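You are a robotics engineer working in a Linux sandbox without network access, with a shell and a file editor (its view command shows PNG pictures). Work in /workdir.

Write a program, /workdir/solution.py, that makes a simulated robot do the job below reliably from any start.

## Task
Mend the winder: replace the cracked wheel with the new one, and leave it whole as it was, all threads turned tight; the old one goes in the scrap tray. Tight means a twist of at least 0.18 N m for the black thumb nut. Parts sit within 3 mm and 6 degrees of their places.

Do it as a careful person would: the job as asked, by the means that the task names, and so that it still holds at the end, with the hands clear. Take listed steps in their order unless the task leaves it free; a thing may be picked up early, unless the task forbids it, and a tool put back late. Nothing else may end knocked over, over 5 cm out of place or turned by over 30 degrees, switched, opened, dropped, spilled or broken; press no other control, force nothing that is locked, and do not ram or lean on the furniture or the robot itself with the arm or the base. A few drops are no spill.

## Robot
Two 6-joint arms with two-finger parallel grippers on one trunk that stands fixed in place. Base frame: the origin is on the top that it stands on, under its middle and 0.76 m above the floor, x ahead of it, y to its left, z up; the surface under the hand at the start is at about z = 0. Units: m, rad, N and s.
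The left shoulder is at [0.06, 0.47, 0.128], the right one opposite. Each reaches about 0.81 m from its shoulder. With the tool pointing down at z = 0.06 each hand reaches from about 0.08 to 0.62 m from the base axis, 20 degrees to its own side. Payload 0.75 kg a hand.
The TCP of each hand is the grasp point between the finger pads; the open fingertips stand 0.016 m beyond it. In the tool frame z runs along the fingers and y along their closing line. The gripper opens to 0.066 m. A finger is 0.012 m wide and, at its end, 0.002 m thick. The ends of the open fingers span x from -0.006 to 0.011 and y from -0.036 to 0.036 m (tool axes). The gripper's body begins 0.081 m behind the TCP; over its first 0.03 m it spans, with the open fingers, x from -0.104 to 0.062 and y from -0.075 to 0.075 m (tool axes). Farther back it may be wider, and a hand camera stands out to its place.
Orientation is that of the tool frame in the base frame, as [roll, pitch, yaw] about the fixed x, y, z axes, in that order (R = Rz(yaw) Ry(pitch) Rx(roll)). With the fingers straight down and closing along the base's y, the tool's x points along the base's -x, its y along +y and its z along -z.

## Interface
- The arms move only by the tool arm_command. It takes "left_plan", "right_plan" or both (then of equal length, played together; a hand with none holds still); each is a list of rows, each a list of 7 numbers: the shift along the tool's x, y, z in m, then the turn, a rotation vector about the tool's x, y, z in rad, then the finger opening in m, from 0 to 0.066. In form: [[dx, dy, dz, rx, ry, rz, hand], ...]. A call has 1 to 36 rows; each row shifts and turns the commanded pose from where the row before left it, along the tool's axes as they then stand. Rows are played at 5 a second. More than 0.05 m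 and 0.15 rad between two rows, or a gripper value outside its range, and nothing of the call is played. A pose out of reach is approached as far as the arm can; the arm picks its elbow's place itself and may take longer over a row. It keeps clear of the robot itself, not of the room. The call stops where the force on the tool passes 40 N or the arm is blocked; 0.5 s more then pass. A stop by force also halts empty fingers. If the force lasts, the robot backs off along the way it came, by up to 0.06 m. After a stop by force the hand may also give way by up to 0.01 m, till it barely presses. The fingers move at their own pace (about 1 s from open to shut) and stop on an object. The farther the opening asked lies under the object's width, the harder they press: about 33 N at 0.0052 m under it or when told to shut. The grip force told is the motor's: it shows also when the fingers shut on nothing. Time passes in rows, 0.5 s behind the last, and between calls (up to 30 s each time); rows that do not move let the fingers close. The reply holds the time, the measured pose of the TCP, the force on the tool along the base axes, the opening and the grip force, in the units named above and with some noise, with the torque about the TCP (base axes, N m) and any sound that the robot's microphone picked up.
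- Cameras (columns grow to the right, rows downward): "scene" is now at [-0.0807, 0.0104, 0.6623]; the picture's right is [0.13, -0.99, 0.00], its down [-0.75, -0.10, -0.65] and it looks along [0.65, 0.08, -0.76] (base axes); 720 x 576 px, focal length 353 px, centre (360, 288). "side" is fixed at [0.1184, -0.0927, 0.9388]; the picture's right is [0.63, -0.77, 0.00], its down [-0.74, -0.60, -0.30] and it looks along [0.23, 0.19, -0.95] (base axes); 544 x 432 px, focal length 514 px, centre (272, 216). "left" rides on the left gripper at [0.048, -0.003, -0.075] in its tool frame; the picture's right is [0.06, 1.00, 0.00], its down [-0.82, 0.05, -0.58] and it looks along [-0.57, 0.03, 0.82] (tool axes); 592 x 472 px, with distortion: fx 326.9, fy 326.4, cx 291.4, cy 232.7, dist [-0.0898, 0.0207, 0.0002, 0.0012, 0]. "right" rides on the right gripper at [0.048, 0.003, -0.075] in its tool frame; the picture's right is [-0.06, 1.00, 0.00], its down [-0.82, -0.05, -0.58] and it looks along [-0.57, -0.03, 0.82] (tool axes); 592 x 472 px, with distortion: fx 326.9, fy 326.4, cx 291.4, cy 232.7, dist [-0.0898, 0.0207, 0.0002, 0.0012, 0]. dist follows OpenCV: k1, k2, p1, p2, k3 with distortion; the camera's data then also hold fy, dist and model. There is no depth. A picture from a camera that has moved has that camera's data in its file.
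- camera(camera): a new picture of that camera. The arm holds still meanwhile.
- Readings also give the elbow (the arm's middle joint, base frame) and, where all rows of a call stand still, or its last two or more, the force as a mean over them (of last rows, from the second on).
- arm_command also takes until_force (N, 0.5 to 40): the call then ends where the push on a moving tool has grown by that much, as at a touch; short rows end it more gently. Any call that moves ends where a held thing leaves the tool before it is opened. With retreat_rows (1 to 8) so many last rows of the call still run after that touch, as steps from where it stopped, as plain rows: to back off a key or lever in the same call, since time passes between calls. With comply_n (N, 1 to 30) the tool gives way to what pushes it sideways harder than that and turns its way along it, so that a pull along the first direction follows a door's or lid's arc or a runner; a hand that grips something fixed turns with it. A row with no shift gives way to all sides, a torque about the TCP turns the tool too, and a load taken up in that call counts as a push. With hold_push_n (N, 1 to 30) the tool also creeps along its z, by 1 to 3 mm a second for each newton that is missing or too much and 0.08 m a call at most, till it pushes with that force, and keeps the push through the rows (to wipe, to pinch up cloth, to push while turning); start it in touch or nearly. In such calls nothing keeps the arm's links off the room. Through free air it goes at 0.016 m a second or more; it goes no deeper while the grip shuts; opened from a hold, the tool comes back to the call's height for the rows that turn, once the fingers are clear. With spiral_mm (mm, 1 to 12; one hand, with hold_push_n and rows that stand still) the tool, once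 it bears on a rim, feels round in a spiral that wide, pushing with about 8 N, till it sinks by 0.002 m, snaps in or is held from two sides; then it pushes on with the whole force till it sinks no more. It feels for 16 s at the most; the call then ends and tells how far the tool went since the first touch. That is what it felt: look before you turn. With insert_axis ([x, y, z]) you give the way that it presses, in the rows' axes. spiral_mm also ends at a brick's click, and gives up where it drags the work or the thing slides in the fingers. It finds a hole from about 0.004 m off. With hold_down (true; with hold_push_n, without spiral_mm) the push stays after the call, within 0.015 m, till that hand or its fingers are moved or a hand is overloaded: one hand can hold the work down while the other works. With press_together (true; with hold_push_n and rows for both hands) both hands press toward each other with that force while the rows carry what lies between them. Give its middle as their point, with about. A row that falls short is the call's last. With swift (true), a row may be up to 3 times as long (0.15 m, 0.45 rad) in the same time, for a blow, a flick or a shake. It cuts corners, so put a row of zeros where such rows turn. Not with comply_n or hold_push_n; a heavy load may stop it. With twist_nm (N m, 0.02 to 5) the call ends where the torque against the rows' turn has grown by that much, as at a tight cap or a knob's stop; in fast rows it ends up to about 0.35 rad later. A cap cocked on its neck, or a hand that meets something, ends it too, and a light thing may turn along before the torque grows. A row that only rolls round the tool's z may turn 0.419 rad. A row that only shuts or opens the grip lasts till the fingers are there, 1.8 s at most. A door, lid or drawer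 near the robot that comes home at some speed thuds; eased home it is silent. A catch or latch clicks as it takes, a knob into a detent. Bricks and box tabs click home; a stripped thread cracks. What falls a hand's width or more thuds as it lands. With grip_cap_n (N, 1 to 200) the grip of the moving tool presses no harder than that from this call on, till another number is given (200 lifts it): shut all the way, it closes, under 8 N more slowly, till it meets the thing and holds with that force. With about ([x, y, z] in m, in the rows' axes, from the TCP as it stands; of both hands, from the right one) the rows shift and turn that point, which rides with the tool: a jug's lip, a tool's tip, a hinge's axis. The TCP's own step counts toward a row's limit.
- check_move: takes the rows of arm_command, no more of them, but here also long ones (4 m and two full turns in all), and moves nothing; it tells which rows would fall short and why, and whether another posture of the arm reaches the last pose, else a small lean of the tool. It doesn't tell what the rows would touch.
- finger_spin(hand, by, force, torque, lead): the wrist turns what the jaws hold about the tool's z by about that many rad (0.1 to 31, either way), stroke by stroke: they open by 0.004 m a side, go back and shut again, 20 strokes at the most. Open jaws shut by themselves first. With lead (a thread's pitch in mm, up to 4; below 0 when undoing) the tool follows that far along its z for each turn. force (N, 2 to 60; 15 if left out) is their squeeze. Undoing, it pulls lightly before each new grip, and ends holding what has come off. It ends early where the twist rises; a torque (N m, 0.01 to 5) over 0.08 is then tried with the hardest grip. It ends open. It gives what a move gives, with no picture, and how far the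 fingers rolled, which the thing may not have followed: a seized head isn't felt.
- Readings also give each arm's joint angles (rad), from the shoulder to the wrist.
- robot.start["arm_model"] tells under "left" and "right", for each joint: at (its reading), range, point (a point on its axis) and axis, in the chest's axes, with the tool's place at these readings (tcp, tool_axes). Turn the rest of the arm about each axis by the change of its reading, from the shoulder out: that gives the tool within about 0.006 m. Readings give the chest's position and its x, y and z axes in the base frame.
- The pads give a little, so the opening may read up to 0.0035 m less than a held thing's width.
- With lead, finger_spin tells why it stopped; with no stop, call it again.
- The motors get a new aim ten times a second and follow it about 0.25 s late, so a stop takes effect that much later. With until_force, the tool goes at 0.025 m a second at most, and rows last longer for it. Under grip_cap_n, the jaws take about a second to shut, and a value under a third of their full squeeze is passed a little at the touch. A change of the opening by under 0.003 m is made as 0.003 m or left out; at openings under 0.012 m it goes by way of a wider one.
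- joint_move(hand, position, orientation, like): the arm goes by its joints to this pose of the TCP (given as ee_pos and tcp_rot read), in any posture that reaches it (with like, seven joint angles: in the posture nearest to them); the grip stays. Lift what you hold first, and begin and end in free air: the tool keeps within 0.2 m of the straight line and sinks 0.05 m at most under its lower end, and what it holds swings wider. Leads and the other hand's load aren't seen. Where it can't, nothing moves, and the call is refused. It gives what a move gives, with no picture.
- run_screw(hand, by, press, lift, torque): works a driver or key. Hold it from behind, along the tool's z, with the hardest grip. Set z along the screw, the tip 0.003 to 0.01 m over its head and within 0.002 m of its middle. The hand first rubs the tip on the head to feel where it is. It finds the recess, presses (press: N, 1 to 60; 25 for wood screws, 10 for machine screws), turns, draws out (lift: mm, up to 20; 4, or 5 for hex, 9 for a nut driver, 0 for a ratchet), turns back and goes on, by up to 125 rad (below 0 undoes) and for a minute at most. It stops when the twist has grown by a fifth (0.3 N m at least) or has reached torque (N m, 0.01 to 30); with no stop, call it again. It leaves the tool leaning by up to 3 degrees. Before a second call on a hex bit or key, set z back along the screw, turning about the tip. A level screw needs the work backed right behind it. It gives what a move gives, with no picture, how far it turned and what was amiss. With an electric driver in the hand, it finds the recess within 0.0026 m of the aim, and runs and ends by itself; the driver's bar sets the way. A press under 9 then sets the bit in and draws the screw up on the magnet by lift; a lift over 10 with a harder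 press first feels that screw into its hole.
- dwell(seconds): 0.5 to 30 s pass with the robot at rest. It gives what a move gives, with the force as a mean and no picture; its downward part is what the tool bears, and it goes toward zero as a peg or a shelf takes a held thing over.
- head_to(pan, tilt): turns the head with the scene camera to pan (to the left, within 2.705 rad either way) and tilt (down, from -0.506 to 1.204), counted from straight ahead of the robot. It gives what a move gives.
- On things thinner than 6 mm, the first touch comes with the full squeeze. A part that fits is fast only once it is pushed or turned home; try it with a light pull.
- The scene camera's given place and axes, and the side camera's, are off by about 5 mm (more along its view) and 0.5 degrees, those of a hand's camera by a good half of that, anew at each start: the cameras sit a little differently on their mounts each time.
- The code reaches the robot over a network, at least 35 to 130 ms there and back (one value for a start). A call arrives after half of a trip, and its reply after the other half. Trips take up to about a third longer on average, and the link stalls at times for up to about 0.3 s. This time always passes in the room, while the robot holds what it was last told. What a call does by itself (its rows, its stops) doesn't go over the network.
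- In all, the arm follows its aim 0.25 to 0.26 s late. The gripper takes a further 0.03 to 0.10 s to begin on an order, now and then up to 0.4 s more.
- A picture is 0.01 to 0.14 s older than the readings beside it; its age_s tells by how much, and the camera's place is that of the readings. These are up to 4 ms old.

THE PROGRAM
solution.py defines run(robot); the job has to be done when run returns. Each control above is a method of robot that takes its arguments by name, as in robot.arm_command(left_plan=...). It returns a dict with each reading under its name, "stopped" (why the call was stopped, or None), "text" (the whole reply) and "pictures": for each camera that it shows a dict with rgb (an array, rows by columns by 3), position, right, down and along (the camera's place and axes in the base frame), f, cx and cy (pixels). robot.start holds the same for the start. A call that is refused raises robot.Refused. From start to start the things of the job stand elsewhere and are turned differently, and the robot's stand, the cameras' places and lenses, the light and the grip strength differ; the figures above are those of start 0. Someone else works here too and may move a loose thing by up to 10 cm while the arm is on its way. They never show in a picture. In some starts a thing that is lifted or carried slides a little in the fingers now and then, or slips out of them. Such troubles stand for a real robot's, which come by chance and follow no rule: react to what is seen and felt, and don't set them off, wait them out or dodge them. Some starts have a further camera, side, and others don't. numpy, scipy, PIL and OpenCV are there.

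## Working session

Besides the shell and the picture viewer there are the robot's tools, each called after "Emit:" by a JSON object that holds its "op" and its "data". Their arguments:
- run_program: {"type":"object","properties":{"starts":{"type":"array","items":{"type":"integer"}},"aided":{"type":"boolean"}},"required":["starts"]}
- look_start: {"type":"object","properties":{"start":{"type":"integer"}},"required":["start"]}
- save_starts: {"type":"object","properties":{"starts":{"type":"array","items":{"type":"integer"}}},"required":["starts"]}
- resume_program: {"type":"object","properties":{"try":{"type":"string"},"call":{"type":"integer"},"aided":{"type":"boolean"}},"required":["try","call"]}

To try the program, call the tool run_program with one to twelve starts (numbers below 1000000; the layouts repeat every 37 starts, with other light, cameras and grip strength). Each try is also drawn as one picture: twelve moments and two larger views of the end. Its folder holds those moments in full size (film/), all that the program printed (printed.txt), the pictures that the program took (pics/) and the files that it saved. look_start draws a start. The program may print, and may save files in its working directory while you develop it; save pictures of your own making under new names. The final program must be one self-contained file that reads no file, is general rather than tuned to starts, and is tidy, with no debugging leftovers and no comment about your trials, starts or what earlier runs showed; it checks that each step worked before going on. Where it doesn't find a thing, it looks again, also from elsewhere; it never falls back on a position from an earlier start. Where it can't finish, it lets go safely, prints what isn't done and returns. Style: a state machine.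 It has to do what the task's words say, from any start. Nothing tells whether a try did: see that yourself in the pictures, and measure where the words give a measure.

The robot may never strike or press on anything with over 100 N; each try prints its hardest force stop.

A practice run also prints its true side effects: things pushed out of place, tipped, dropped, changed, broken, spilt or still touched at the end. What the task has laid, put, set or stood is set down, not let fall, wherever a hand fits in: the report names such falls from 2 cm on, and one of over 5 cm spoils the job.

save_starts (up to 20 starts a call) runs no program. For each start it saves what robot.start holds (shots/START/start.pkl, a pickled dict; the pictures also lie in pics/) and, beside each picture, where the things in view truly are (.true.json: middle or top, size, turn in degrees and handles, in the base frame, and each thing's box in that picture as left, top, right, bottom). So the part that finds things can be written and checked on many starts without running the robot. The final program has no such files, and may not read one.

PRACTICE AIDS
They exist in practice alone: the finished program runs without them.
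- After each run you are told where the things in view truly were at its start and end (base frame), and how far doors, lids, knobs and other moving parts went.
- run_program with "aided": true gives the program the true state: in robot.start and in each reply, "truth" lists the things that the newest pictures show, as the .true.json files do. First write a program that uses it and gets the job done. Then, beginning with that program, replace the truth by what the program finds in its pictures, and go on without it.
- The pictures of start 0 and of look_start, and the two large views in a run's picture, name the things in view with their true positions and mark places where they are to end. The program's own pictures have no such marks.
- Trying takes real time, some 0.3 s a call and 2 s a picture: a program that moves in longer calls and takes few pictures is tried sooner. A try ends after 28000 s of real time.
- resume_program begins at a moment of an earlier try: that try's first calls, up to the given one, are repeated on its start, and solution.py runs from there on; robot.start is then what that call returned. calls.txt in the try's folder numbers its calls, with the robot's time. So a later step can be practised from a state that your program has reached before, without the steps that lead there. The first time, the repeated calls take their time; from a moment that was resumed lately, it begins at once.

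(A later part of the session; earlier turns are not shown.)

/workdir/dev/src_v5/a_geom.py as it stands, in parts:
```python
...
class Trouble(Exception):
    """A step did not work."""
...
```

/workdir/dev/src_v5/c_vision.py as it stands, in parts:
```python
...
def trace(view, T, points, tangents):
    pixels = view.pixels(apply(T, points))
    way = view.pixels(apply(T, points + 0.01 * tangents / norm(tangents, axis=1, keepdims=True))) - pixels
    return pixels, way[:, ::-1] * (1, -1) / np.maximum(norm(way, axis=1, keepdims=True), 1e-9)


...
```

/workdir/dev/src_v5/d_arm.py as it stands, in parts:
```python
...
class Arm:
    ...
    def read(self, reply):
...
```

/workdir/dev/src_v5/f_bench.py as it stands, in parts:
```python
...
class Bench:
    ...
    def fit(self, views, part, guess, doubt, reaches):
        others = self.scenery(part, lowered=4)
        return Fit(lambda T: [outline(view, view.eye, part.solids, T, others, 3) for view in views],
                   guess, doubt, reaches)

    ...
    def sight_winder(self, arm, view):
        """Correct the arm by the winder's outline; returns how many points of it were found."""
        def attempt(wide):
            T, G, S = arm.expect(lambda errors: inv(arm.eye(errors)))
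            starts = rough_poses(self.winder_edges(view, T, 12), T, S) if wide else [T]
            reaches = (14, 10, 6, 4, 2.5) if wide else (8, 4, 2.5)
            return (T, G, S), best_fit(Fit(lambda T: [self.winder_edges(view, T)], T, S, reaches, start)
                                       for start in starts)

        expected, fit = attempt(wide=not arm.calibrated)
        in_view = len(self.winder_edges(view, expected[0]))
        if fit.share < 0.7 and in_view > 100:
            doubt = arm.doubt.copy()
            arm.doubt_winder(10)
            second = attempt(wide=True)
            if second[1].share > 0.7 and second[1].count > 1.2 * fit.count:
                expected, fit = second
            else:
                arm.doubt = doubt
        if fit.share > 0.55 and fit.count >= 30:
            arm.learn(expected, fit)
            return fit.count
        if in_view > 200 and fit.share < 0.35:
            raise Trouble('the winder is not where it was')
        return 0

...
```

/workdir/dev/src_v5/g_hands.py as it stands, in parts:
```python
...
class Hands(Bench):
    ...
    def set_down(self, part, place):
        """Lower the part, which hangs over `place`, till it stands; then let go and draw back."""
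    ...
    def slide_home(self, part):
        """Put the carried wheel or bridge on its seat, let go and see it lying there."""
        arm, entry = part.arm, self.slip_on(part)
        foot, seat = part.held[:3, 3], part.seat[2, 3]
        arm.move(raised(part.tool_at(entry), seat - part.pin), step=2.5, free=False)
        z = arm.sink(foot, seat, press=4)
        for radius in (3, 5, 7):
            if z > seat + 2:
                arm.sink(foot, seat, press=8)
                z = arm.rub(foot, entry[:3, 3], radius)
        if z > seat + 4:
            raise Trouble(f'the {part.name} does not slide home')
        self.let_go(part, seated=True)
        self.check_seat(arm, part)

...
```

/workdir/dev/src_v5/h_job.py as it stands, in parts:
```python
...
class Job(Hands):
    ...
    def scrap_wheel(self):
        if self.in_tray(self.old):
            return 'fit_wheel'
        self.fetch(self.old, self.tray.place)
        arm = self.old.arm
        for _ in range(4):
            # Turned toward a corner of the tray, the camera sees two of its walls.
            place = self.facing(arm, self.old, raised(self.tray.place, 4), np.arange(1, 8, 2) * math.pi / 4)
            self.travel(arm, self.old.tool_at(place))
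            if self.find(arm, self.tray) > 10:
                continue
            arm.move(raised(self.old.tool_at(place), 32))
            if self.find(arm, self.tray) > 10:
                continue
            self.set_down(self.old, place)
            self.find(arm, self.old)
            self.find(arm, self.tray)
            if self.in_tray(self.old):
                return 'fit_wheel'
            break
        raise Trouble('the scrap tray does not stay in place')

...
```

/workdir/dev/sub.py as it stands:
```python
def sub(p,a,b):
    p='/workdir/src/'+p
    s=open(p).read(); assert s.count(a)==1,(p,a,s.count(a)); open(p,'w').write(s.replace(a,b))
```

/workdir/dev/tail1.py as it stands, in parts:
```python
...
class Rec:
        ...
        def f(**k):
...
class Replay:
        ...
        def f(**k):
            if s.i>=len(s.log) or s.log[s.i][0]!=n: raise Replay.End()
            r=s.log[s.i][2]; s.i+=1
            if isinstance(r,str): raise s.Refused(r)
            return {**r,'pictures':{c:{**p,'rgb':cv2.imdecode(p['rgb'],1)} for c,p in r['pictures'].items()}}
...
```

```bash
cd /workdir; cat dev/odd.py dev/rp.py dev/sub.py; cat dev/t30.py
```

```text
import sys,re,glob,numpy as np
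for d in sys.argv[1:]:
  for run in sorted(glob.glob(f'/workdir/runs/{d}*')):
    held=None; W=[]; out=[]; prev=None
    try: lines=open(run+'/trace.txt').read().split('\n')
    except FileNotFoundError: continue
    for l in lines:
        v=[np.array(x.split(),float) for x in re.findall(r'\[([-\d. ]+)\]',l)]
        fs=[(float(a),int(b)) for a,b in re.findall(r' (\d\.\d\d)/(\d+)(?= )',l)]
        odd='TROUBLE' in l or '!!' in l or 'REFUSED' in l or 'failed' in l or 'locate:' in l or 'best_reach' in l
        if 'carry_off' in l: held=None
        if ' look ' in l and 'failed' not in l:
            if 'held' in l:
                h=np.r_[v[2],v[3]]
                if held is not None and np.abs(h-held).max()>2.5 or np.abs(v[2]).max()>5.5 or max(fs[:2])[0]<0.6: odd=True
                held=h; fs=fs[2:]
            W.append(max(fs))
            if np.abs(v[0]).max()>4 and 'gap 6' not in l: odd=True
        if 'sight:' in l:
            if prev!=l.split()[0] and (fs[0][0]<0.62 or np.abs(v[0]-v[1]).max()>4.5): odd=True
            prev=l.split()[0]
        if 'line_up' in l and int(l.split()[3])>7: odd=True
        if 'rub:' in l and ' 3 at' not in l: odd=True
        if odd and 'joints allow' not in l: out.append(l[:200])
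    W=np.array(W); W=W[W[:,1]>0]
    print('##',run.split('/')[-1],'winder shares',np.percentile(W[:,0],[0,5,50]).round(2),'counts',np.percentile(W[:,1],[0,50]))
    for l in out: print(l)
"""usage: from rp import *; job=replay(run, upto)"""
import sys,glob
exec(''.join(open(f).read() for f in sorted(glob.glob('/workdir/src/[a-z]_*.py')))+open('/workdir/dev/tail1.py').read(),globals())
FITS=[]
_fi=Fit.__init__
def _fi2(self,outlines,guess,doubt,reaches,start=None):
    _fi(self,outlines,guess,doubt,reaches,start); self.outlines,self.guess,self.start,self.call=outlines,guess,start,R.n(); FITS.append(self)
Fit.__init__=_fi2
def replay(run,upto=None):
    r=Replay(f'/workdir/runs/{run}/log.pkl')
    if upto: r.log=r.log[:upto]
    FITS.clear(); TR.clear()
    try: globals()['run'](r)
    except Replay.End: pass
def bright(v): return np.clip(255*(v.rgb/np.percentile(v.rgb,99.5))**0.7,0,255).astype(np.uint8)[:,:,::-1].copy()
def draw(f,S=1.5,which=('guess','start','pose'),k=0):
    view=f.outlines(f.pose)[k].view
    im=cv2.resize(bright(view),None,fx=S,fy=S,interpolation=cv2.INTER_CUBIC)
    for w,c in (('guess',(0,255,255)),('start',(255,128,0))):
        T=getattr(f,w)
        if w in which and T is not None:
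            for p in f.outlines(T)[k].pixels: cv2.circle(im,tuple(np.round((p+.5)*S-.5).astype(int)),1,c,-1)
    i=0
    for e in f.edges:
        if e.view is view and hasattr(f,'good'):
            for p,g in zip(e.pixels,f.good[i:]): cv2.circle(im,tuple(np.round((p+.5)*S-.5).astype(int)),1,(0,255,0) if g else (0,0,255),-1)
        i+=len(e)
    cv2.putText(im,f'{f.call} {f.share:.2f}/{f.count}',(5,20),0,.6,(255,255,255),2)
    return im
def sheet(ims,cols,out='/workdir/dev/a.png'):
    ims=list(ims)
    while len(ims)%cols: ims.append(ims[0]*0)
    cv2.imwrite(out,np.vstack([np.hstack(ims[i:i+cols]) for i in range(0,len(ims),cols)]))
def sub(p,a,b):
    p='/workdir/src/'+p
    s=open(p).read(); assert s.count(a)==1,(p,a,s.count(a)); open(p,'w').write(s.replace(a,b))
import sys
exec(open(f'/workdir/runs/{sys.argv[1]}/solution.py').read())
src=open('rp.py').read(); exec(src[src.index('def bright'):])
want=[int(x) for x in sys.argv[2:]]; ims=[]
_sg=Bench.sight
def sg(s,v,p,g,rise=1.0):
    f=_sg(s,v,p,g,rise)
    if R.n() in want:
        f.call=R.n(); f.guess=g; f.start=None; f.outlines=lambda T:[outline(v,v.eye,p.solids,T,s.scenery(p,4),3)]
        ims.append(draw(f,1.1))
    VIEWS.clear(); R.log[:-8]=[(None,None,None)]*max(len(R.log)-8,0)
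    return f
Bench.sight=sg
r=Replay(f'/workdir/runs/{sys.argv[1]}/log.pkl'); r.log=r.log[:max(want)]
try: run(r)
except Replay.End: pass
sheet(ims,3)
```

```bash
cd /workdir; cat > dev/t41.py <<'E'
import re,glob,numpy as np
rows=[]
for run in sorted(glob.glob('/workdir/runs/02[5-7]*')):
    for l in open(run+'/trace.txt'):
        if ' look ' in l and 'failed' not in l:
            v=[np.array(x.split(),float) for x in re.findall(r'\[([-\d. ]+)\]',l)]
            fs=[(float(a),int(b)) for a,b in re.findall(r' (\d\.\d\d)/(\d+)(?= )',l)]
            if 'held' in l: fs=fs[2:]
            if not fs: continue
            s,c=max(fs,key=lambda f:f[1])
            if np.abs(v[0]).max()>0 and c<110: rows.append((np.linalg.norm(v[0]),s,c,run.split('/')[-1],l.split()[0],v[0],v[1]))
rows.sort(key=lambda r:-r[0])
print(len(rows))
for r in rows[:30]: print('%.1f %.2f/%d'%r[:3],*r[3:])
A=np.array([r[:3] for r in rows])
for lo,hi in((30,45),(45,60),(60,80),(80,110)):
    k=(A[:,2]>=lo)&(A[:,2]<hi); print(lo,hi,k.sum(),np.percentile(A[k,0],[50,90,100]).round(1),np.percentile(A[k,1],[0,10,50]).round(2))
E
python3 dev/t41.py
```

```text
367
5.6 0.74/54 027_start118 190 [-4.9  2.8 -0.2] [ 93.2 135.8  37.7]
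4.3 0.74/104 027_start130 218 [ 2.3  3.6 -0.1] [-86.   41.2  87.4]
3.9 0.80/106 026_start115 224 [ 1.4  3.6 -0.3] [-87.5  40.1  83.1]
3.8 0.84/56 026_start118 168 [ 2.2 -3.   0.6] [102.6 130.6  41.2]
2.7 0.55/36 027_start118 293 [ 2.1 -1.4  0.9] [-79.2 128.4  95.8]
2.5 0.76/103 026_start121 221 [ 1.3  2.1 -0.1] [-86.   37.1  86.9]
2.5 1.00/49 027_start129 70 [1.9 1.5 0.4] [-77.  122.8  27.3]
2.4 0.98/83 025_start103 264 [ 1.7 -1.6  0.5] [ 83.5 201.6 124.2]
2.3 1.00/31 026_start112 143 [-2.2  0.3 -0.7] [-80.7 125.8  28.1]
2.3 1.00/44 026_start118 141 [ 2.2 -0.4  0.5] [-81.8  81.1  28.4]
2.3 0.55/41 025_start107 121 [-1.2  1.9 -0.4] [ 85.8 118.6  17.2]
2.2 0.81/35 025_start108 149 [ 1.1 -1.9  0.4] [105.  118.5  24.1]
2.2 0.92/33 026_start113 174 [ 2.1 -0.7 -0.2] [ 98.  198.9  40.4]
2.1 0.98/42 027_start132 131 [ 2.  -0.5  0.5] [-78.6 125.1  27.2]
2.0 0.71/50 025_start110 256 [ 0.2 -1.8  0.8] [100.6 118.   30.2]
1.9 0.82/47 027_start134 248 [ 0.6 -1.7  0.5] [101.4 122.9  26.5]
1.8 0.75/104 026_start122 134 [1.6 0.5 0.7] [-83.   46.8  26.9]
1.8 0.58/77 026_start123 225 [ 0.4 -1.2  1.3] [-88.4 129.4  88.6]
1.8 0.59/82 025_start110 252 [-0.2  1.7 -0.6] [ 98.5 118.9  83.7]
1.7 0.84/31 027_start134 155 [ 0.3 -1.6  0.4] [104.1 121.2  23.9]
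1.7 0.73/30 025_start110 180 [ 0.8 -1.4  0.4] [102.6 118.6  21.9]
1.7 0.80/47 025_start108 216 [ 0.5 -1.5  0.5] [102.6 118.3  30. ]
1.7 0.57/66 027_start134 254 [ 0.1  1.6 -0.4] [102.7 123.4  87.7]
1.6 0.77/77 027_start129 157 [-0.6  1.4 -0.4] [-87.8  -7.6  39.2]
1.6 0.68/77 027_start130 155 [-1.4  0.5 -0.5] [-89.6  31.8  21.1]
1.6 0.72/106 027_start133 153 [ 0.4 -1.5  0.2] [-87.1  32.3  38.3]
1.5 1.00/40 026_start121 78 [-1.2  0.8 -0.5] [-81.2 125.1  24.4]
1.5 0.72/100 025_start104 232 [ 0.5  1.4 -0. ] [-90.1  35.9  86.9]
1.5 0.84/76 025_start110 70 [-0.7 -1.3 -0.1] [-82.6  44.2  29.3]
1.5 0.83/107 025_start102 215 [ 1.4  0.2 -0.4] [-87.1  32.7  83.8]
30 45 115 [0.4 1.3 2.7] [0.55 0.65 0.93]
45 60 94 [0.4 1.2 5.6] [0.59 0.72 0.9 ]
60 80 62 [0.6 1.4 1.8] [0.57 0.66 0.83]
80 110 96 [0.5 1.4 4.3] [0.59 0.67 0.8 ]
```

```bash
cd /workdir; python3 - <<'E'
exec(open('dev/sub.py').read())
sub('f_bench.py',"        if fit.share > 0.55 and fit.count >= 30:\n","        if fit.count >= 30 and fit.share > (0.55 if fit.count >= 80 else 0.85):\n")
sub('g_hands.py',"        if z > seat + 4:\n            raise Trouble(f'the {part.name} does not slide home')","        if z > seat + 8:\n            raise Trouble(f'the {part.name} does not slide home')")
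sub('h_job.py',"            self.set_down(self.old, place)\n","            place[:2, 3] = self.tray.place[:2, 3]\n            self.set_down(self.old, place)\n")
E
dev/mk1.sh; awk 'length>120{print FILENAME": "FNR": "length}' src/*.py; python3 -m pyflakes --version 2>&1 | head -1
```

```text
built
python3.13: No module named pyflakes
```

Emit:
{"op": "run_program", "data": {"starts": [135,136,137,138,139,140,141,142,143,144,145,146]}}

```text
start 135: the program ran to its end; ended at 959 s after 644 calls; force stops 0; side effects: none; picture: runs/028_start135/film.png
truly, at the start (base frame, m): crank wheel middle [0.265, 0.111, 0.047], turned -90.0 degrees; winder spindle middle [0.265, 0.017, 0.046], turned -90.0 degrees; teal bobbin middle [0.265, 0.017, 0.056], turned -90.0 degrees; teal cotton reel middle [0.265, -0.038, 0.046], turned -90.0 degrees; new wheel middle [0.245, -0.135, 0.022], turned -90.0 degrees; steel bridge middle [0.265, 0.05, 0.056], turned -90.0 degrees; black thumb nut middle [0.224, 0.05, 0.067], turned -90.0 degrees; black thumb nut middle [0.306, 0.05, 0.067], turned -90.0 degrees; cracked wheel middle [0.265, 0.05, 0.039], turned -90.0 degrees; scrap tray top [0.27, 0.245, 0.013], turned -90.0 degrees; scrap tray middle [0.27, 0.245, 0.02], turned -90.0 degrees; bobbin winder middle [0.265, 0.05, 0.042], turned -90.0 degrees; beige work board middle [0.29, 0.05, 0.012], turned -90.0 degrees; bottle cap middle [0.609, 0.405, 0.185], turned -78.0 degrees; sewing thread middle [0.214, -0.167, 0.0]; crumpled tissue middle [0.568, 0.321, 0.008], its own corners [[0.56, 0.345, 0.0], [0.55, 0.309, 0.0], [0.575, 0.301, 0.0], [0.591, 0.337, 0.0]], 56% lying open
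truly, at the end (base frame, m): crank wheel middle [0.266, 0.109, 0.047], turned -90.0 degrees; winder spindle middle [0.266, 0.015, 0.046], turned -90.0 degrees; teal bobbin middle [0.266, 0.015, 0.056], turned -90.0 degrees; teal cotton reel middle [0.266, -0.04, 0.046], turned -90.0 degrees; new wheel middle [0.266, 0.048, 0.039], turned 67.0 degrees; steel bridge middle [0.267, 0.049, 0.056], turned -90.0 degrees; black thumb nut middle [0.225, 0.048, 0.067], turned 78.0 degrees; black thumb nut middle [0.307, 0.048, 0.067], turned -133.0 degrees; cracked wheel middle [0.268, 0.247, 0.026], turned 45.0 degrees; scrap tray top [0.27, 0.245, 0.013], turned -90.0 degrees; wrist strap middle [0.226, -0.38, 0.002]; charging cable plug middle [0.275, -0.398, 0.003], turned -54.0 degrees; scrap tray middle [0.27, 0.245, 0.02], turned -90.0 degrees; power bank middle [0.311, -0.465, 0.012], turned -101.0 degrees; sewing thread middle [0.214, -0.167, 0.0]; charging cable middle [0.415, -0.459, 0.014]
The far nut is tight, at about 0.31 N m.
The near nut is tight, at about 0.29 N m.
The winder is mended and the cracked wheel lies in the scrap tray.

start 136: the program ran to its end; ended at 945 s after 633 calls; force stops 0; side effects: none; picture: runs/028_start136/film.png
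truly, at the start (base frame, m): crank wheel middle [0.315, 0.061, 0.047], turned -90.0 degrees; winder spindle middle [0.315, -0.033, 0.046], turned -90.0 degrees; teal bobbin middle [0.315, -0.033, 0.056], turned -90.0 degrees; teal cotton reel middle [0.315, -0.088, 0.046], turned -90.0 degrees; new wheel middle [0.295, -0.185, 0.022], turned -90.0 degrees; steel bridge middle [0.315, 0.0, 0.056], turned -90.0 degrees; black thumb nut middle [0.274, 0.0, 0.067], turned -90.0 degrees; black thumb nut middle [0.356, 0.0, 0.067], turned -90.0 degrees; cracked wheel middle [0.315, 0.0, 0.039], turned -90.0 degrees; scrap tray top [0.32, 0.195, 0.013], turned -90.0 degrees; scrap tray middle [0.32, 0.195, 0.02], turned -90.0 degrees; bobbin winder middle [0.315, 0.0, 0.042], turned -90.0 degrees; beige work board middle [0.34, 0.0, 0.012], turned -90.0 degrees; leaflet middle [0.635, -0.117, 0.133], turned -87.0 degrees; wrist strap middle [0.276, -0.43, 0.002]; crumpled tissue middle [0.618, 0.271, 0.008], its own corners [[0.61, 0.295, 0.0], [0.6, 0.259, 0.0], [0.626, 0.251, 0.0], [0.641, 0.287, 0.0]], 56% lying open
truly, at the end (base frame, m): crank wheel middle [0.315, 0.06, 0.047], turned -90.0 degrees; winder spindle middle [0.315, -0.033, 0.046], turned -90.0 degrees; teal bobbin middle [0.315, -0.033, 0.056], turned -90.0 degrees; teal cotton reel middle [0.315, -0.088, 0.046], turned -90.0 degrees; new wheel middle [0.315, -0.001, 0.039], turned 67.0 degrees; steel bridge middle [0.315, 0.0, 0.056], turned -90.0 degrees; black thumb nut middle [0.274, 0.0, 0.067], turned 2.0 degrees; black thumb nut middle [0.356, 0.0, 0.067], turned -151.0 degrees; cracked wheel middle [0.317, 0.196, 0.026], turned 47.0 degrees; scrap tray top [0.32, 0.195, 0.013], turned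 -90.0 degrees; wrist strap middle [0.276, -0.43, 0.002]; charging cable plug middle [0.325, -0.448, 0.003], turned -54.0 degrees; scrap tray middle [0.32, 0.195, 0.02], turned -90.0 degrees; power bank middle [0.361, -0.515, 0.012], turned -101.0 degrees; handwritten list middle [0.394, 0.477, 0.0], its own corners [[0.267, 0.491, 0.0], [0.338, 0.362, 0.0], [0.522, 0.462, 0.0], [0.451, 0.592, 0.0]], 100% lying open; charging cable middle [0.465, -0.509, 0.014]
truly, parts that move: blue door tag turns from -35 (shut) to 35 (open) degrees: -0 at the start, -0 to -0 on the way, -0 at the end
Setback in fit_bridge: the bridge is not where it was.
The far nut is tight, at about 0.28 N m.
The near nut is tight, at about 0.35 N m.
The winder is mended and the cracked wheel lies in the scrap tray.

start 137: the program ran to its end; ended at 872 s after 618 calls; force stops 0; side effects: none; picture: runs/028_start137/film.png
truly, at the start (base frame, m): crank wheel middle [0.315, 0.061, 0.047], turned -90.0 degrees; winder spindle middle [0.315, -0.033, 0.046], turned -90.0 degrees; teal bobbin middle [0.315, -0.033, 0.056], turned -90.0 degrees; teal cotton reel middle [0.315, -0.088, 0.046], turned -90.0 degrees; new wheel middle [0.295, -0.185, 0.022], turned -90.0 degrees; steel bridge middle [0.315, 0.0, 0.056], turned -90.0 degrees; black thumb nut middle [0.274, 0.0, 0.067], turned -90.0 degrees; black thumb nut middle [0.356, 0.0, 0.067], turned -90.0 degrees; cracked wheel middle [0.315, 0.0, 0.039], turned -90.0 degrees; scrap tray top [0.32, 0.195, 0.013], turned -90.0 degrees; bobbin winder middle [0.315, 0.0, 0.042], turned -90.0 degrees; scrap tray middle [0.32, 0.195, 0.02], turned -90.0 degrees; beige work board middle [0.34, 0.0, 0.012],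 turned -90.0 degrees; leaflet middle [0.603, -0.137, 0.133], turned -90.0 degrees; wrist strap middle [0.276, -0.43, 0.002]; bottle cap middle [0.659, 0.355, 0.185], turned -78.0 degrees
truly, at the end (base frame, m): crank wheel middle [0.315, 0.061, 0.047], turned -89.0 degrees; winder spindle middle [0.316, -0.032, 0.046], turned -89.0 degrees; teal bobbin middle [0.316, -0.032, 0.056], turned -89.0 degrees; teal cotton reel middle [0.317, -0.087, 0.046], turned -89.0 degrees; new wheel middle [0.316, 0.0, 0.039], turned 67.0 degrees; steel bridge middle [0.316, 0.001, 0.056], turned -89.0 degrees; black thumb nut middle [0.275, 0.0, 0.067], turned -7.0 degrees; black thumb nut middle [0.357, 0.001, 0.067], turned -135.0 degrees; cracked wheel middle [0.317, 0.197, 0.026], turned 46.0 degrees; scrap tray top [0.321, 0.194, 0.013], turned -90.0 degrees; wrist strap middle [0.276, -0.43, 0.002]; charging cable plug middle [0.325, -0.448, 0.003], turned -54.0 degrees; scrap tray middle [0.321, 0.194, 0.02], turned -90.0 degrees; power bank middle [0.361, -0.515, 0.012], turned -101.0 degrees; handwritten list middle [0.394, 0.477, 0.0], its own corners [[0.267, 0.491, 0.0], [0.338, 0.362, 0.0], [0.522, 0.462, 0.0], [0.451, 0.592, 0.0]], 100% lying open; charging cable middle [0.465, -0.509, 0.014]
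truly, parts that move: blue door tag turns from -35 (shut) to 35 (open) degrees: -0 at the start, -0 to -0 on the way, -0 at the end
The far nut is tight, at about 0.34 N m.
The near nut is tight, at about 0.33 N m.
The winder is mended and the cracked wheel lies in the scrap tray.

start 138: the program ran to its end; ended at 872 s after 599 calls; force stops 0; side effects: none; picture: runs/028_start138/film.png
truly, at the start (base frame, m): crank wheel middle [0.315, 0.061, 0.047], turned -90.0 degrees; winder spindle middle [0.315, -0.033, 0.046], turned -90.0 degrees; teal bobbin middle [0.315, -0.033, 0.056], turned -90.0 degrees; teal cotton reel middle [0.315, -0.088, 0.046], turned -90.0 degrees; new wheel middle [0.295, -0.185, 0.022], turned -90.0 degrees; steel bridge middle [0.315, 0.0, 0.056], turned -90.0 degrees; black thumb nut middle [0.274, 0.0, 0.067], turned -90.0 degrees; black thumb nut middle [0.356, 0.0, 0.067], turned -90.0 degrees; cracked wheel middle [0.315, 0.0, 0.039], turned -90.0 degrees; scrap tray top [0.32, 0.195, 0.013], turned -90.0 degrees; scrap tray middle [0.32, 0.195, 0.02], turned -90.0 degrees; sewing thread middle [0.263, -0.217, 0.0]; bobbin winder middle [0.315, 0.0, 0.042], turned -90.0 degrees; beige work board middle [0.34, 0.0, 0.012], turned -90.0 degrees; leaflet middle [0.672, -0.076, 0.133], turned -88.0 degrees; wrist strap middle [0.276, -0.43, 0.002]
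truly, at the end (base frame, m): crank wheel middle [0.315, 0.061, 0.047], turned -90.0 degrees; winder spindle middle [0.315, -0.033, 0.046], turned -90.0 degrees; teal bobbin middle [0.315, -0.033, 0.056], turned -90.0 degrees; teal cotton reel middle [0.316, -0.088, 0.046], turned -90.0 degrees; new wheel middle [0.316, 0.0, 0.039], turned 67.0 degrees; steel bridge middle [0.316, 0.001, 0.056], turned -90.0 degrees; black thumb nut middle [0.274, 0.0, 0.067], turned 56.0 degrees; black thumb nut middle [0.356, 0.0, 0.067], turned -157.0 degrees; cracked wheel middle [0.318, 0.196, 0.026], turned 45.0 degrees; scrap tray top [0.32, 0.195, 0.013], turned -90.0 degrees; wrist strap middle [0.276, -0.43, 0.002]; charging cable plug middle [0.325, -0.448, 0.003], turned -54.0 degrees; sewing thread middle [0.263, -0.217, 0.0]; scrap tray middle [0.32, 0.195, 0.02], turned -90.0 degrees; power bank middle [0.361, -0.515, 0.012], turned -101.0 degrees; handwritten list middle [0.394, 0.477, 0.0], its own corners [[0.267, 0.491, 0.0], [0.338, 0.362, 0.0], [0.522, 0.462, 0.0], [0.451, 0.592, 0.0]], 100% lying open
truly, parts that move: blue door tag turns from -35 (shut) to 35 (open) degrees: -0 at the start, -0 to -0 on the way, -0 at the end
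The far nut is tight, at about 0.31 N m.
The near nut is tight, at about 0.34 N m.
The winder is mended and the cracked wheel lies in the scrap tray.

start 139: the program ran to its end; ended at 901 s after 603 calls; force stops 0; side effects: none; picture: runs/028_start139/film.png
truly, at the start (base frame, m): crank wheel middle [0.315, 0.061, 0.047], turned -90.0 degrees; winder spindle middle [0.315, -0.033, 0.046], turned -90.0 degrees; teal bobbin middle [0.315, -0.033, 0.056], turned -90.0 degrees; teal cotton reel middle [0.315, -0.088, 0.046], turned -90.0 degrees; new wheel middle [0.295, -0.185, 0.022], turned -90.0 degrees; steel bridge middle [0.315, 0.0, 0.056], turned -90.0 degrees; black thumb nut middle [0.274, 0.0, 0.067], turned -90.0 degrees; black thumb nut middle [0.356, 0.0, 0.067], turned -90.0 degrees; cracked wheel middle [0.315, 0.0, 0.039], turned -90.0 degrees; scrap tray top [0.32, 0.195, 0.013], turned -90.0 degrees; scrap tray middle [0.32, 0.195, 0.02], turned -90.0 degrees; bobbin winder middle [0.315, 0.0, 0.042], turned -90.0 degrees; beige work board middle [0.34, 0.0, 0.012], turned -90.0 degrees; leaflet middle [0.628, -0.028, 0.133], turned -93.0 degrees; wrist strap middle [0.276, -0.43, 0.002]; charging cable plug middle [0.325, -0.448, 0.003], turned -54.0 degrees
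truly, at the end (base frame, m): crank wheel middle [0.315, 0.061, 0.047], turned -90.0 degrees; winder spindle middle [0.315, -0.033, 0.046], turned -90.0 degrees; teal bobbin middle [0.315, -0.033, 0.056], turned -90.0 degrees; teal cotton reel middle [0.315, -0.088, 0.046], turned -90.0 degrees; new wheel middle [0.315, 0.0, 0.039], turned 68.0 degrees; steel bridge middle [0.315, 0.001, 0.056], turned -91.0 degrees; black thumb nut middle [0.274, 0.0, 0.067], turned 22.0 degrees; black thumb nut middle [0.356, 0.0, 0.067], turned 139.0 degrees; cracked wheel middle [0.319, 0.197, 0.026], turned 45.0 degrees; scrap tray top [0.32, 0.195, 0.013], turned -90.0 degrees; wrist strap middle [0.276, -0.43, 0.002]; charging cable plug middle [0.325, -0.448, 0.003], turned -54.0 degrees; scrap tray middle [0.32, 0.195, 0.02], turned -90.0 degrees; power bank middle [0.361, -0.515, 0.012], turned -101.0 degrees; handwritten list middle [0.394, 0.477, 0.0], its own corners [[0.267, 0.491, 0.0], [0.338, 0.362, 0.0], [0.522, 0.462, 0.0], [0.451, 0.592, 0.0]], 100% lying open; charging cable middle [0.465, -0.509, 0.014]
The far nut is tight, at about 0.34 N m.
The near nut is tight, at about 0.32 N m.
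The winder is mended and the cracked wheel lies in the scrap tray.

start 140: the program ran to its end; ended at 952 s after 641 calls; force stops 0; side effects: none; picture: runs/028_start140/film.png
truly, at the start (base frame, m): crank wheel middle [0.315, 0.061, 0.047], turned -90.0 degrees; winder spindle middle [0.315, -0.033, 0.046], turned -90.0 degrees; teal bobbin middle [0.315, -0.033, 0.056], turned -90.0 degrees; teal cotton reel middle [0.315, -0.088, 0.046], turned -90.0 degrees; new wheel middle [0.295, -0.185, 0.022], turned -90.0 degrees; steel bridge middle [0.315, 0.0, 0.056], turned -90.0 degrees; black thumb nut middle [0.274, 0.0, 0.067], turned -90.0 degrees; black thumb nut middle [0.356, 0.0, 0.067], turned -90.0 degrees; cracked wheel middle [0.315, 0.0, 0.039], turned -90.0 degrees; scrap tray top [0.32, 0.195, 0.013], turned -90.0 degrees; scrap tray middle [0.32, 0.195, 0.02], turned -90.0 degrees; bobbin winder middle [0.315, 0.0, 0.042], turned -90.0 degrees; beige work board middle [0.34, 0.0, 0.012], turned -90.0 degrees; leaflet middle [0.615, -0.111, 0.133], turned -99.0 degrees; bottle cap middle [0.659, 0.355, 0.185], turned -78.0 degrees; crumpled tissue middle [0.618, 0.271, 0.008], its own corners [[0.61, 0.295, 0.0], [0.6, 0.259, 0.0], [0.626, 0.251, 0.0], [0.641, 0.287, 0.0]], 56% lying open
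truly, at the end (base frame, m): crank wheel middle [0.315, 0.062, 0.047], turned -90.0 degrees; winder spindle middle [0.314, -0.032, 0.046], turned -90.0 degrees; teal bobbin middle [0.314, -0.032, 0.056], turned -90.0 degrees; teal cotton reel middle [0.314, -0.087, 0.046], turned -90.0 degrees; new wheel middle [0.315, 0.001, 0.039], turned 67.0 degrees; steel bridge middle [0.315, 0.0, 0.056], turned -90.0 degrees; black thumb nut middle [0.273, 0.001, 0.067], turned 30.0 degrees; black thumb nut middle [0.355, 0.001, 0.067], turned -116.0 degrees; cracked wheel middle [0.318, 0.197, 0.026], turned 45.0 degrees; scrap tray top [0.32, 0.195, 0.013], turned -90.0 degrees; wrist strap middle [0.276, -0.43, 0.002]; charging cable plug middle [0.325, -0.448, 0.003], turned -54.0 degrees; scrap tray middle [0.32, 0.195, 0.02], turned -90.0 degrees; power bank middle [0.361, -0.515, 0.012], turned -101.0 degrees; handwritten list middle [0.394, 0.477, 0.0], its own corners [[0.267, 0.491, 0.0], [0.338, 0.362, 0.0], [0.522, 0.462, 0.0], [0.451, 0.592, 0.0]], 100% lying open; charging cable middle [0.465, -0.509, 0.014]
truly, parts that move: blue door tag turns from -35 (shut) to 35 (open) degrees: -0 at the start, -0 to -0 on the way, -0 at the end
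The far nut is tight, at about 0.34 N m.
The near nut is tight, at about 0.31 N m.
The winder is mended and the cracked wheel lies in the scrap tray.

start 141: the program ran to its end; ended at 958 s after 623 calls; force stops 0; side effects: none; picture: runs/028_start141/film.png
truly, at the start (base frame, m): crank wheel middle [0.315, 0.061, 0.047], turned -90.0 degrees; winder spindle middle [0.315, -0.033, 0.046], turned -90.0 degrees; teal bobbin middle [0.315, -0.033, 0.056], turned -90.0 degrees; teal cotton reel middle [0.315, -0.088, 0.046], turned -90.0 degrees; new wheel middle [0.295, -0.185, 0.022], turned -90.0 degrees; steel bridge middle [0.315, 0.0, 0.056], turned -90.0 degrees; black thumb nut middle [0.274, 0.0, 0.067], turned -90.0 degrees; black thumb nut middle [0.356, 0.0, 0.067], turned -90.0 degrees; cracked wheel middle [0.315, 0.0, 0.039], turned -90.0 degrees; scrap tray top [0.32, 0.195, 0.013], turned -90.0 degrees; scrap tray middle [0.32, 0.195, 0.02], turned -90.0 degrees; bobbin winder middle [0.315, 0.0, 0.042], turned -90.0 degrees; beige work board middle [0.34, 0.0, 0.012], turned -90.0 degrees; sewing thread middle [0.263, -0.217, 0.0]; leaflet middle [0.614, -0.043, 0.133], turned -85.0 degrees; crumpled tissue middle [0.618, 0.271, 0.008], its own corners [[0.61, 0.295, 0.0], [0.6, 0.259, 0.0], [0.626, 0.251, 0.0], [0.641, 0.287, 0.0]], 56% lying open
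truly, at the end (base frame, m): crank wheel middle [0.315, 0.061, 0.047], turned -90.0 degrees; winder spindle middle [0.314, -0.032, 0.046], turned -90.0 degrees; teal bobbin middle [0.314, -0.032, 0.056], turned -90.0 degrees; teal cotton reel middle [0.314, -0.087, 0.046], turned -90.0 degrees; new wheel middle [0.314, 0.0, 0.039], turned 67.0 degrees; steel bridge middle [0.314, 0.001, 0.056], turned -90.0 degrees; black thumb nut middle [0.274, 0.001, 0.067], turned 88.0 degrees; black thumb nut middle [0.356, 0.0, 0.067], turned -117.0 degrees; cracked wheel middle [0.317, 0.196, 0.026], turned 45.0 degrees; scrap tray top [0.32, 0.195, 0.013], turned -90.0 degrees; wrist strap middle [0.276, -0.43, 0.002]; charging cable plug middle [0.325, -0.448, 0.003], turned -54.0 degrees; sewing thread middle [0.263, -0.217, 0.0]; scrap tray middle [0.32, 0.195, 0.02], turned -90.0 degrees; power bank middle [0.361, -0.515, 0.012], turned -101.0 degrees; handwritten list middle [0.394, 0.477, 0.0], its own corners [[0.267, 0.491, 0.0], [0.338, 0.362, 0.0], [0.522, 0.462, 0.0], [0.451, 0.592, 0.0]], 100% lying open
The far nut is tight, at about 0.32 N m.
The near nut is tight, at about 0.26 N m.
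The winder is mended and the cracked wheel lies in the scrap tray.

start 142: the program ran to its end; ended at 870 s after 605 calls; force stops 0; side effects: none; picture: runs/028_start142/film.png
truly, at the start (base frame, m): crank wheel middle [0.315, 0.061, 0.047], turned -90.0 degrees; winder spindle middle [0.315, -0.033, 0.046], turned -90.0 degrees; teal bobbin middle [0.315, -0.033, 0.056], turned -90.0 degrees; teal cotton reel middle [0.315, -0.088, 0.046], turned -90.0 degrees; new wheel middle [0.295, -0.185, 0.022], turned -90.0 degrees; steel bridge middle [0.315, 0.0, 0.056], turned -90.0 degrees; black thumb nut middle [0.274, 0.0, 0.067], turned -90.0 degrees; black thumb nut middle [0.356, 0.0, 0.067], turned -90.0 degrees; cracked wheel middle [0.315, 0.0, 0.039], turned -90.0 degrees; scrap tray top [0.32, 0.195, 0.013], turned -90.0 degrees; scrap tray middle [0.32, 0.195, 0.02], turned -90.0 degrees; bobbin winder middle [0.315, 0.0, 0.042], turned -90.0 degrees; beige work board middle [0.34, 0.0, 0.012], turned -90.0 degrees; leaflet middle [0.632, -0.074, 0.133], turned -100.0 degrees; wrist strap middle [0.276, -0.43, 0.002]; crumpled tissue middle [0.618, 0.271, 0.008], its own corners [[0.61, 0.295, 0.0], [0.6, 0.259, 0.0], [0.626, 0.251, 0.0], [0.641, 0.287, 0.0]], 56% lying open
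truly, at the end (base frame, m): crank wheel middle [0.315, 0.06, 0.047], turned -90.0 degrees; winder spindle middle [0.315, -0.033, 0.046], turned -90.0 degrees; teal bobbin middle [0.315, -0.033, 0.056], turned -90.0 degrees; teal cotton reel middle [0.316, -0.088, 0.046], turned -90.0 degrees; new wheel middle [0.316, 0.0, 0.039], turned 67.0 degrees; steel bridge middle [0.315, 0.0, 0.056], turned -90.0 degrees; black thumb nut middle [0.274, 0.0, 0.067], turned 18.0 degrees; black thumb nut middle [0.356, 0.0, 0.067], turned -104.0 degrees; cracked wheel middle [0.316, 0.195, 0.026], turned 45.0 degrees; scrap tray top [0.32, 0.195, 0.013], turned -90.0 degrees; wrist strap middle [0.276, -0.43, 0.002]; charging cable plug middle [0.325, -0.448, 0.003], turned -54.0 degrees; scrap tray middle [0.32, 0.195, 0.02], turned -90.0 degrees; power bank middle [0.361, -0.515, 0.012], turned -101.0 degrees; handwritten list middle [0.394, 0.477, 0.0], its own corners [[0.267, 0.491, 0.0], [0.338, 0.362, 0.0], [0.522, 0.462, 0.0], [0.451, 0.592, 0.0]], 100% lying open; charging cable middle [0.465, -0.509, 0.014]
truly, parts that move: blue door tag turns from -35 (shut) to 35 (open) degrees: -0 at the start, -0 to -0 on the way, -0 at the end
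The far nut is tight, at about 0.33 N m.
The near nut is tight, at about 0.32 N m.
The winder is mended and the cracked wheel lies in the scrap tray.

start 143: the program ran to its end; ended at 923 s after 617 calls; force stops 0; side effects: none; picture: runs/028_start143/film.png
truly, at the start (base frame, m): crank wheel middle [0.315, 0.061, 0.047], turned -90.0 degrees; winder spindle middle [0.315, -0.033, 0.046], turned -90.0 degrees; teal bobbin middle [0.315, -0.033, 0.056], turned -90.0 degrees; teal cotton reel middle [0.315, -0.088, 0.046], turned -90.0 degrees; new wheel middle [0.295, -0.185, 0.022], turned -90.0 degrees; steel bridge middle [0.315, 0.0, 0.056], turned -90.0 degrees; black thumb nut middle [0.274, 0.0, 0.067], turned -90.0 degrees; black thumb nut middle [0.356, 0.0, 0.067], turned -90.0 degrees; cracked wheel middle [0.315, 0.0, 0.039], turned -90.0 degrees; scrap tray top [0.32, 0.195, 0.013], turned -90.0 degrees; scrap tray middle [0.32, 0.195, 0.02], turned -90.0 degrees; bobbin winder middle [0.315, 0.0, 0.042], turned -90.0 degrees; beige work board middle [0.34, 0.0, 0.012], turned -90.0 degrees; sewing thread middle [0.263, -0.217, 0.0]; wrist strap middle [0.276, -0.43, 0.002]; charging cable plug middle [0.325, -0.448, 0.003], turned -54.0 degrees
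truly, at the end (base frame, m): crank wheel middle [0.315, 0.062, 0.047], turned -90.0 degrees; winder spindle middle [0.315, -0.032, 0.046], turned -90.0 degrees; teal bobbin middle [0.315, -0.032, 0.056], turned -90.0 degrees; teal cotton reel middle [0.315, -0.087, 0.046], turned -90.0 degrees; new wheel middle [0.315, 0.0, 0.039], turned 67.0 degrees; steel bridge middle [0.315, 0.001, 0.056], turned -90.0 degrees; black thumb nut middle [0.274, 0.001, 0.067], turned 3.0 degrees; black thumb nut middle [0.356, 0.001, 0.067], turned -147.0 degrees; cracked wheel middle [0.317, 0.195, 0.026], turned 45.0 degrees; scrap tray top [0.32, 0.195, 0.013], turned -90.0 degrees; wrist strap middle [0.276, -0.43, 0.002]; charging cable plug middle [0.325, -0.448, 0.003], turned -54.0 degrees; sewing thread middle [0.263, -0.217, 0.0]; scrap tray middle [0.32, 0.195, 0.02], turned -90.0 degrees; power bank middle [0.361, -0.515, 0.012], turned -101.0 degrees; handwritten list middle [0.394, 0.477, 0.0], its own corners [[0.267, 0.491, 0.0], [0.338, 0.362, 0.0], [0.522, 0.462, 0.0], [0.451, 0.592, 0.0]], 100% lying open
The far nut is tight, at about 0.30 N m.
The near nut is tight, at about 0.29 N m.
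The winder is mended and the cracked wheel lies in the scrap tray.

start 144: the program ran to its end; ended at 928 s after 626 calls; force stops 0; side effects: none; picture: runs/028_start144/film.png
truly, at the start (base frame, m): crank wheel middle [0.315, 0.061, 0.047], turned -90.0 degrees; winder spindle middle [0.315, -0.033, 0.046], turned -90.0 degrees; teal bobbin middle [0.315, -0.033, 0.056], turned -90.0 degrees; teal cotton reel middle [0.315, -0.088, 0.046], turned -90.0 degrees; new wheel middle [0.295, -0.185, 0.022], turned -90.0 degrees; steel bridge middle [0.315, 0.0, 0.056], turned -90.0 degrees; black thumb nut middle [0.274, 0.0, 0.067], turned -90.0 degrees; black thumb nut middle [0.356, 0.0, 0.067], turned -90.0 degrees; cracked wheel middle [0.315, 0.0, 0.039], turned -90.0 degrees; scrap tray top [0.32, 0.195, 0.013], turned -90.0 degrees; scrap tray middle [0.32, 0.195, 0.02], turned -90.0 degrees; bobbin winder middle [0.315, 0.0, 0.042], turned -90.0 degrees; beige work board middle [0.34, 0.0, 0.012], turned -90.0 degrees; leaflet middle [0.627, -0.073, 0.133], turned -88.0 degrees; crumpled tissue middle [0.618, 0.271, 0.008], its own corners [[0.61, 0.295, 0.0], [0.6, 0.259, 0.0], [0.626, 0.251, 0.0], [0.641, 0.287, 0.0]], 56% lying open; wrist strap middle [0.276, -0.43, 0.002]
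truly, at the end (base frame, m): crank wheel middle [0.314, 0.064, 0.047], turned -89.0 degrees; winder spindle middle [0.315, -0.03, 0.046], turned -89.0 degrees; teal bobbin middle [0.315, -0.03, 0.056], turned -89.0 degrees; teal cotton reel middle [0.316, -0.085, 0.046], turned -89.0 degrees; new wheel middle [0.315, 0.003, 0.039], turned 68.0 degrees; steel bridge middle [0.314, 0.003, 0.056], turned -89.0 degrees; black thumb nut middle [0.274, 0.002, 0.067], turned 33.0 degrees; black thumb nut middle [0.356, 0.004, 0.067], turned 164.0 degrees; cracked wheel middle [0.318, 0.196, 0.026], turned 46.0 degrees; scrap tray top [0.32, 0.195, 0.013], turned -90.0 degrees; wrist strap middle [0.276, -0.43, 0.002]; charging cable plug middle [0.325, -0.448, 0.003], turned -54.0 degrees; scrap tray middle [0.32, 0.195, 0.02], turned -90.0 degrees; power bank middle [0.361, -0.515, 0.012], turned -101.0 degrees; handwritten list middle [0.394, 0.477, 0.0], its own corners [[0.267, 0.491, 0.0], [0.338, 0.362, 0.0], [0.522, 0.462, 0.0], [0.451, 0.592, 0.0]], 100% lying open; charging cable middle [0.465, -0.509, 0.014]
truly, parts that move: blue door tag turns from -35 (shut) to 35 (open) degrees: -0 at the start, -0 to -0 on the way, -0 at the end
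The far nut is tight, at about 0.35 N m.
The near nut is tight, at about 0.33 N m.
The winder is mended and the cracked wheel lies in the scrap tray.

start 145: the program ran to its end; ended at 943 s after 644 calls; force stops 0; side effects: none; picture: runs/028_start145/film.png
truly, at the start (base frame, m): crank wheel middle [0.265, 0.111, 0.047], turned -90.0 degrees; winder spindle middle [0.265, 0.017, 0.046], turned -90.0 degrees; teal bobbin middle [0.265, 0.017, 0.056], turned -90.0 degrees; teal cotton reel middle [0.265, -0.038, 0.046], turned -90.0 degrees; new wheel middle [0.245, -0.135, 0.022], turned -90.0 degrees; steel bridge middle [0.265, 0.05, 0.056], turned -90.0 degrees; black thumb nut middle [0.224, 0.05, 0.067], turned -90.0 degrees; black thumb nut middle [0.306, 0.05, 0.067], turned -90.0 degrees; cracked wheel middle [0.265, 0.05, 0.039], turned -90.0 degrees; scrap tray top [0.27, 0.245, 0.013], turned -90.0 degrees; scrap tray middle [0.27, 0.245, 0.02], turned -90.0 degrees; bobbin winder middle [0.265, 0.05, 0.042], turned -90.0 degrees; beige work board middle [0.29, 0.05, 0.012], turned -90.0 degrees; crumpled tissue middle [0.568, 0.321, 0.008], its own corners [[0.56, 0.345, 0.0], [0.55, 0.309, 0.0], [0.576, 0.301, 0.0], [0.591, 0.337, 0.0]], 56% lying open; bottle cap middle [0.609, 0.405, 0.185], turned -78.0 degrees; leaflet middle [0.581, -0.004, 0.133], turned -93.0 degrees
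truly, at the end (base frame, m): crank wheel middle [0.266, 0.11, 0.047], turned -90.0 degrees; winder spindle middle [0.266, 0.016, 0.046], turned -90.0 degrees; teal bobbin middle [0.266, 0.016, 0.056], turned -90.0 degrees; teal cotton reel middle [0.265, -0.039, 0.046], turned -90.0 degrees; new wheel middle [0.266, 0.049, 0.039], turned 66.0 degrees; steel bridge middle [0.265, 0.049, 0.056], turned -91.0 degrees; black thumb nut middle [0.225, 0.049, 0.067], turned 33.0 degrees; black thumb nut middle [0.307, 0.049, 0.067], turned -152.0 degrees; cracked wheel middle [0.267, 0.245, 0.026], turned 45.0 degrees; scrap tray top [0.271, 0.244, 0.013], turned -90.0 degrees; wrist strap middle [0.226, -0.38, 0.002]; charging cable plug middle [0.275, -0.398, 0.003], turned -54.0 degrees; power bank middle [0.311, -0.465, 0.012], turned -101.0 degrees; scrap tray middle [0.271, 0.244, 0.02], turned -90.0 degrees; charging cable middle [0.415, -0.459, 0.014]; handwritten list middle [0.344, 0.527, 0.0], its own corners [[0.217, 0.541, 0.0], [0.288, 0.412, 0.0], [0.472, 0.512, 0.0], [0.401, 0.642, 0.0]], 100% lying open
The far nut is tight, at about 0.37 N m.
The near nut is tight, at about 0.32 N m.
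The winder is mended and the cracked wheel lies in the scrap tray.

start 146: the program ran to its end; ended at 969 s after 646 calls; force stops 0; side effects: none; picture: runs/028_start146/film.png
truly, at the start (base frame, m): crank wheel middle [0.315, 0.061, 0.047], turned -90.0 degrees; winder spindle middle [0.315, -0.033, 0.046], turned -90.0 degrees; teal bobbin middle [0.315, -0.033, 0.056], turned -90.0 degrees; teal cotton reel middle [0.315, -0.088, 0.046], turned -90.0 degrees; new wheel middle [0.295, -0.185, 0.022], turned -90.0 degrees; steel bridge middle [0.315, 0.0, 0.056], turned -90.0 degrees; black thumb nut middle [0.274, 0.0, 0.067], turned -90.0 degrees; black thumb nut middle [0.356, 0.0, 0.067], turned -90.0 degrees; cracked wheel middle [0.315, 0.0, 0.039], turned -90.0 degrees; scrap tray top [0.32, 0.195, 0.013], turned -90.0 degrees; scrap tray middle [0.32, 0.195, 0.02], turned -90.0 degrees; bobbin winder middle [0.315, 0.0, 0.042], turned -90.0 degrees; beige work board middle [0.34, 0.0, 0.012], turned -90.0 degrees; leaflet middle [0.647, -0.105, 0.133], turned -90.0 degrees; crumpled tissue middle [0.618, 0.271, 0.008], its own corners [[0.61, 0.295, 0.0], [0.6, 0.259, 0.0], [0.626, 0.251, 0.0], [0.641, 0.287, 0.0]], 56% lying open; wrist strap middle [0.276, -0.43, 0.002]
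truly, at the end (base frame, m): crank wheel middle [0.314, 0.064, 0.047], turned -90.0 degrees; winder spindle middle [0.315, -0.03, 0.046], turned -90.0 degrees; teal bobbin middle [0.314, -0.03, 0.056], turned -90.0 degrees; teal cotton reel middle [0.315, -0.085, 0.046], turned -90.0 degrees; new wheel middle [0.315, 0.003, 0.039], turned 68.0 degrees; steel bridge middle [0.314, 0.002, 0.056], turned -90.0 degrees; black thumb nut middle [0.274, 0.003, 0.067], turned -16.0 degrees; black thumb nut middle [0.356, 0.003, 0.067], turned 170.0 degrees; cracked wheel middle [0.317, 0.197, 0.026], turned 46.0 degrees; scrap tray top [0.32, 0.195, 0.013], turned -90.0 degrees; wrist strap middle [0.276, -0.43, 0.002]; charging cable plug middle [0.325, -0.448, 0.003], turned -54.0 degrees; scrap tray middle [0.32, 0.195, 0.02], turned -90.0 degrees; power bank middle [0.361, -0.515, 0.012], turned -101.0 degrees; handwritten list middle [0.394, 0.477, 0.0], its own corners [[0.267, 0.491, 0.0], [0.338, 0.362, 0.0], [0.522, 0.462, 0.0], [0.451, 0.592, 0.0]], 100% lying open; charging cable middle [0.465, -0.509, 0.014]
truly, parts that move: blue door tag turns from -35 (shut) to 35 (open) degrees: -0 at the start, -0 to -0 on the way, -0 at the end
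The far nut is tight, at about 0.25 N m.
The near nut is tight, at about 0.34 N m.
The winder is mended and the cracked wheel lies in the scrap tray.
```

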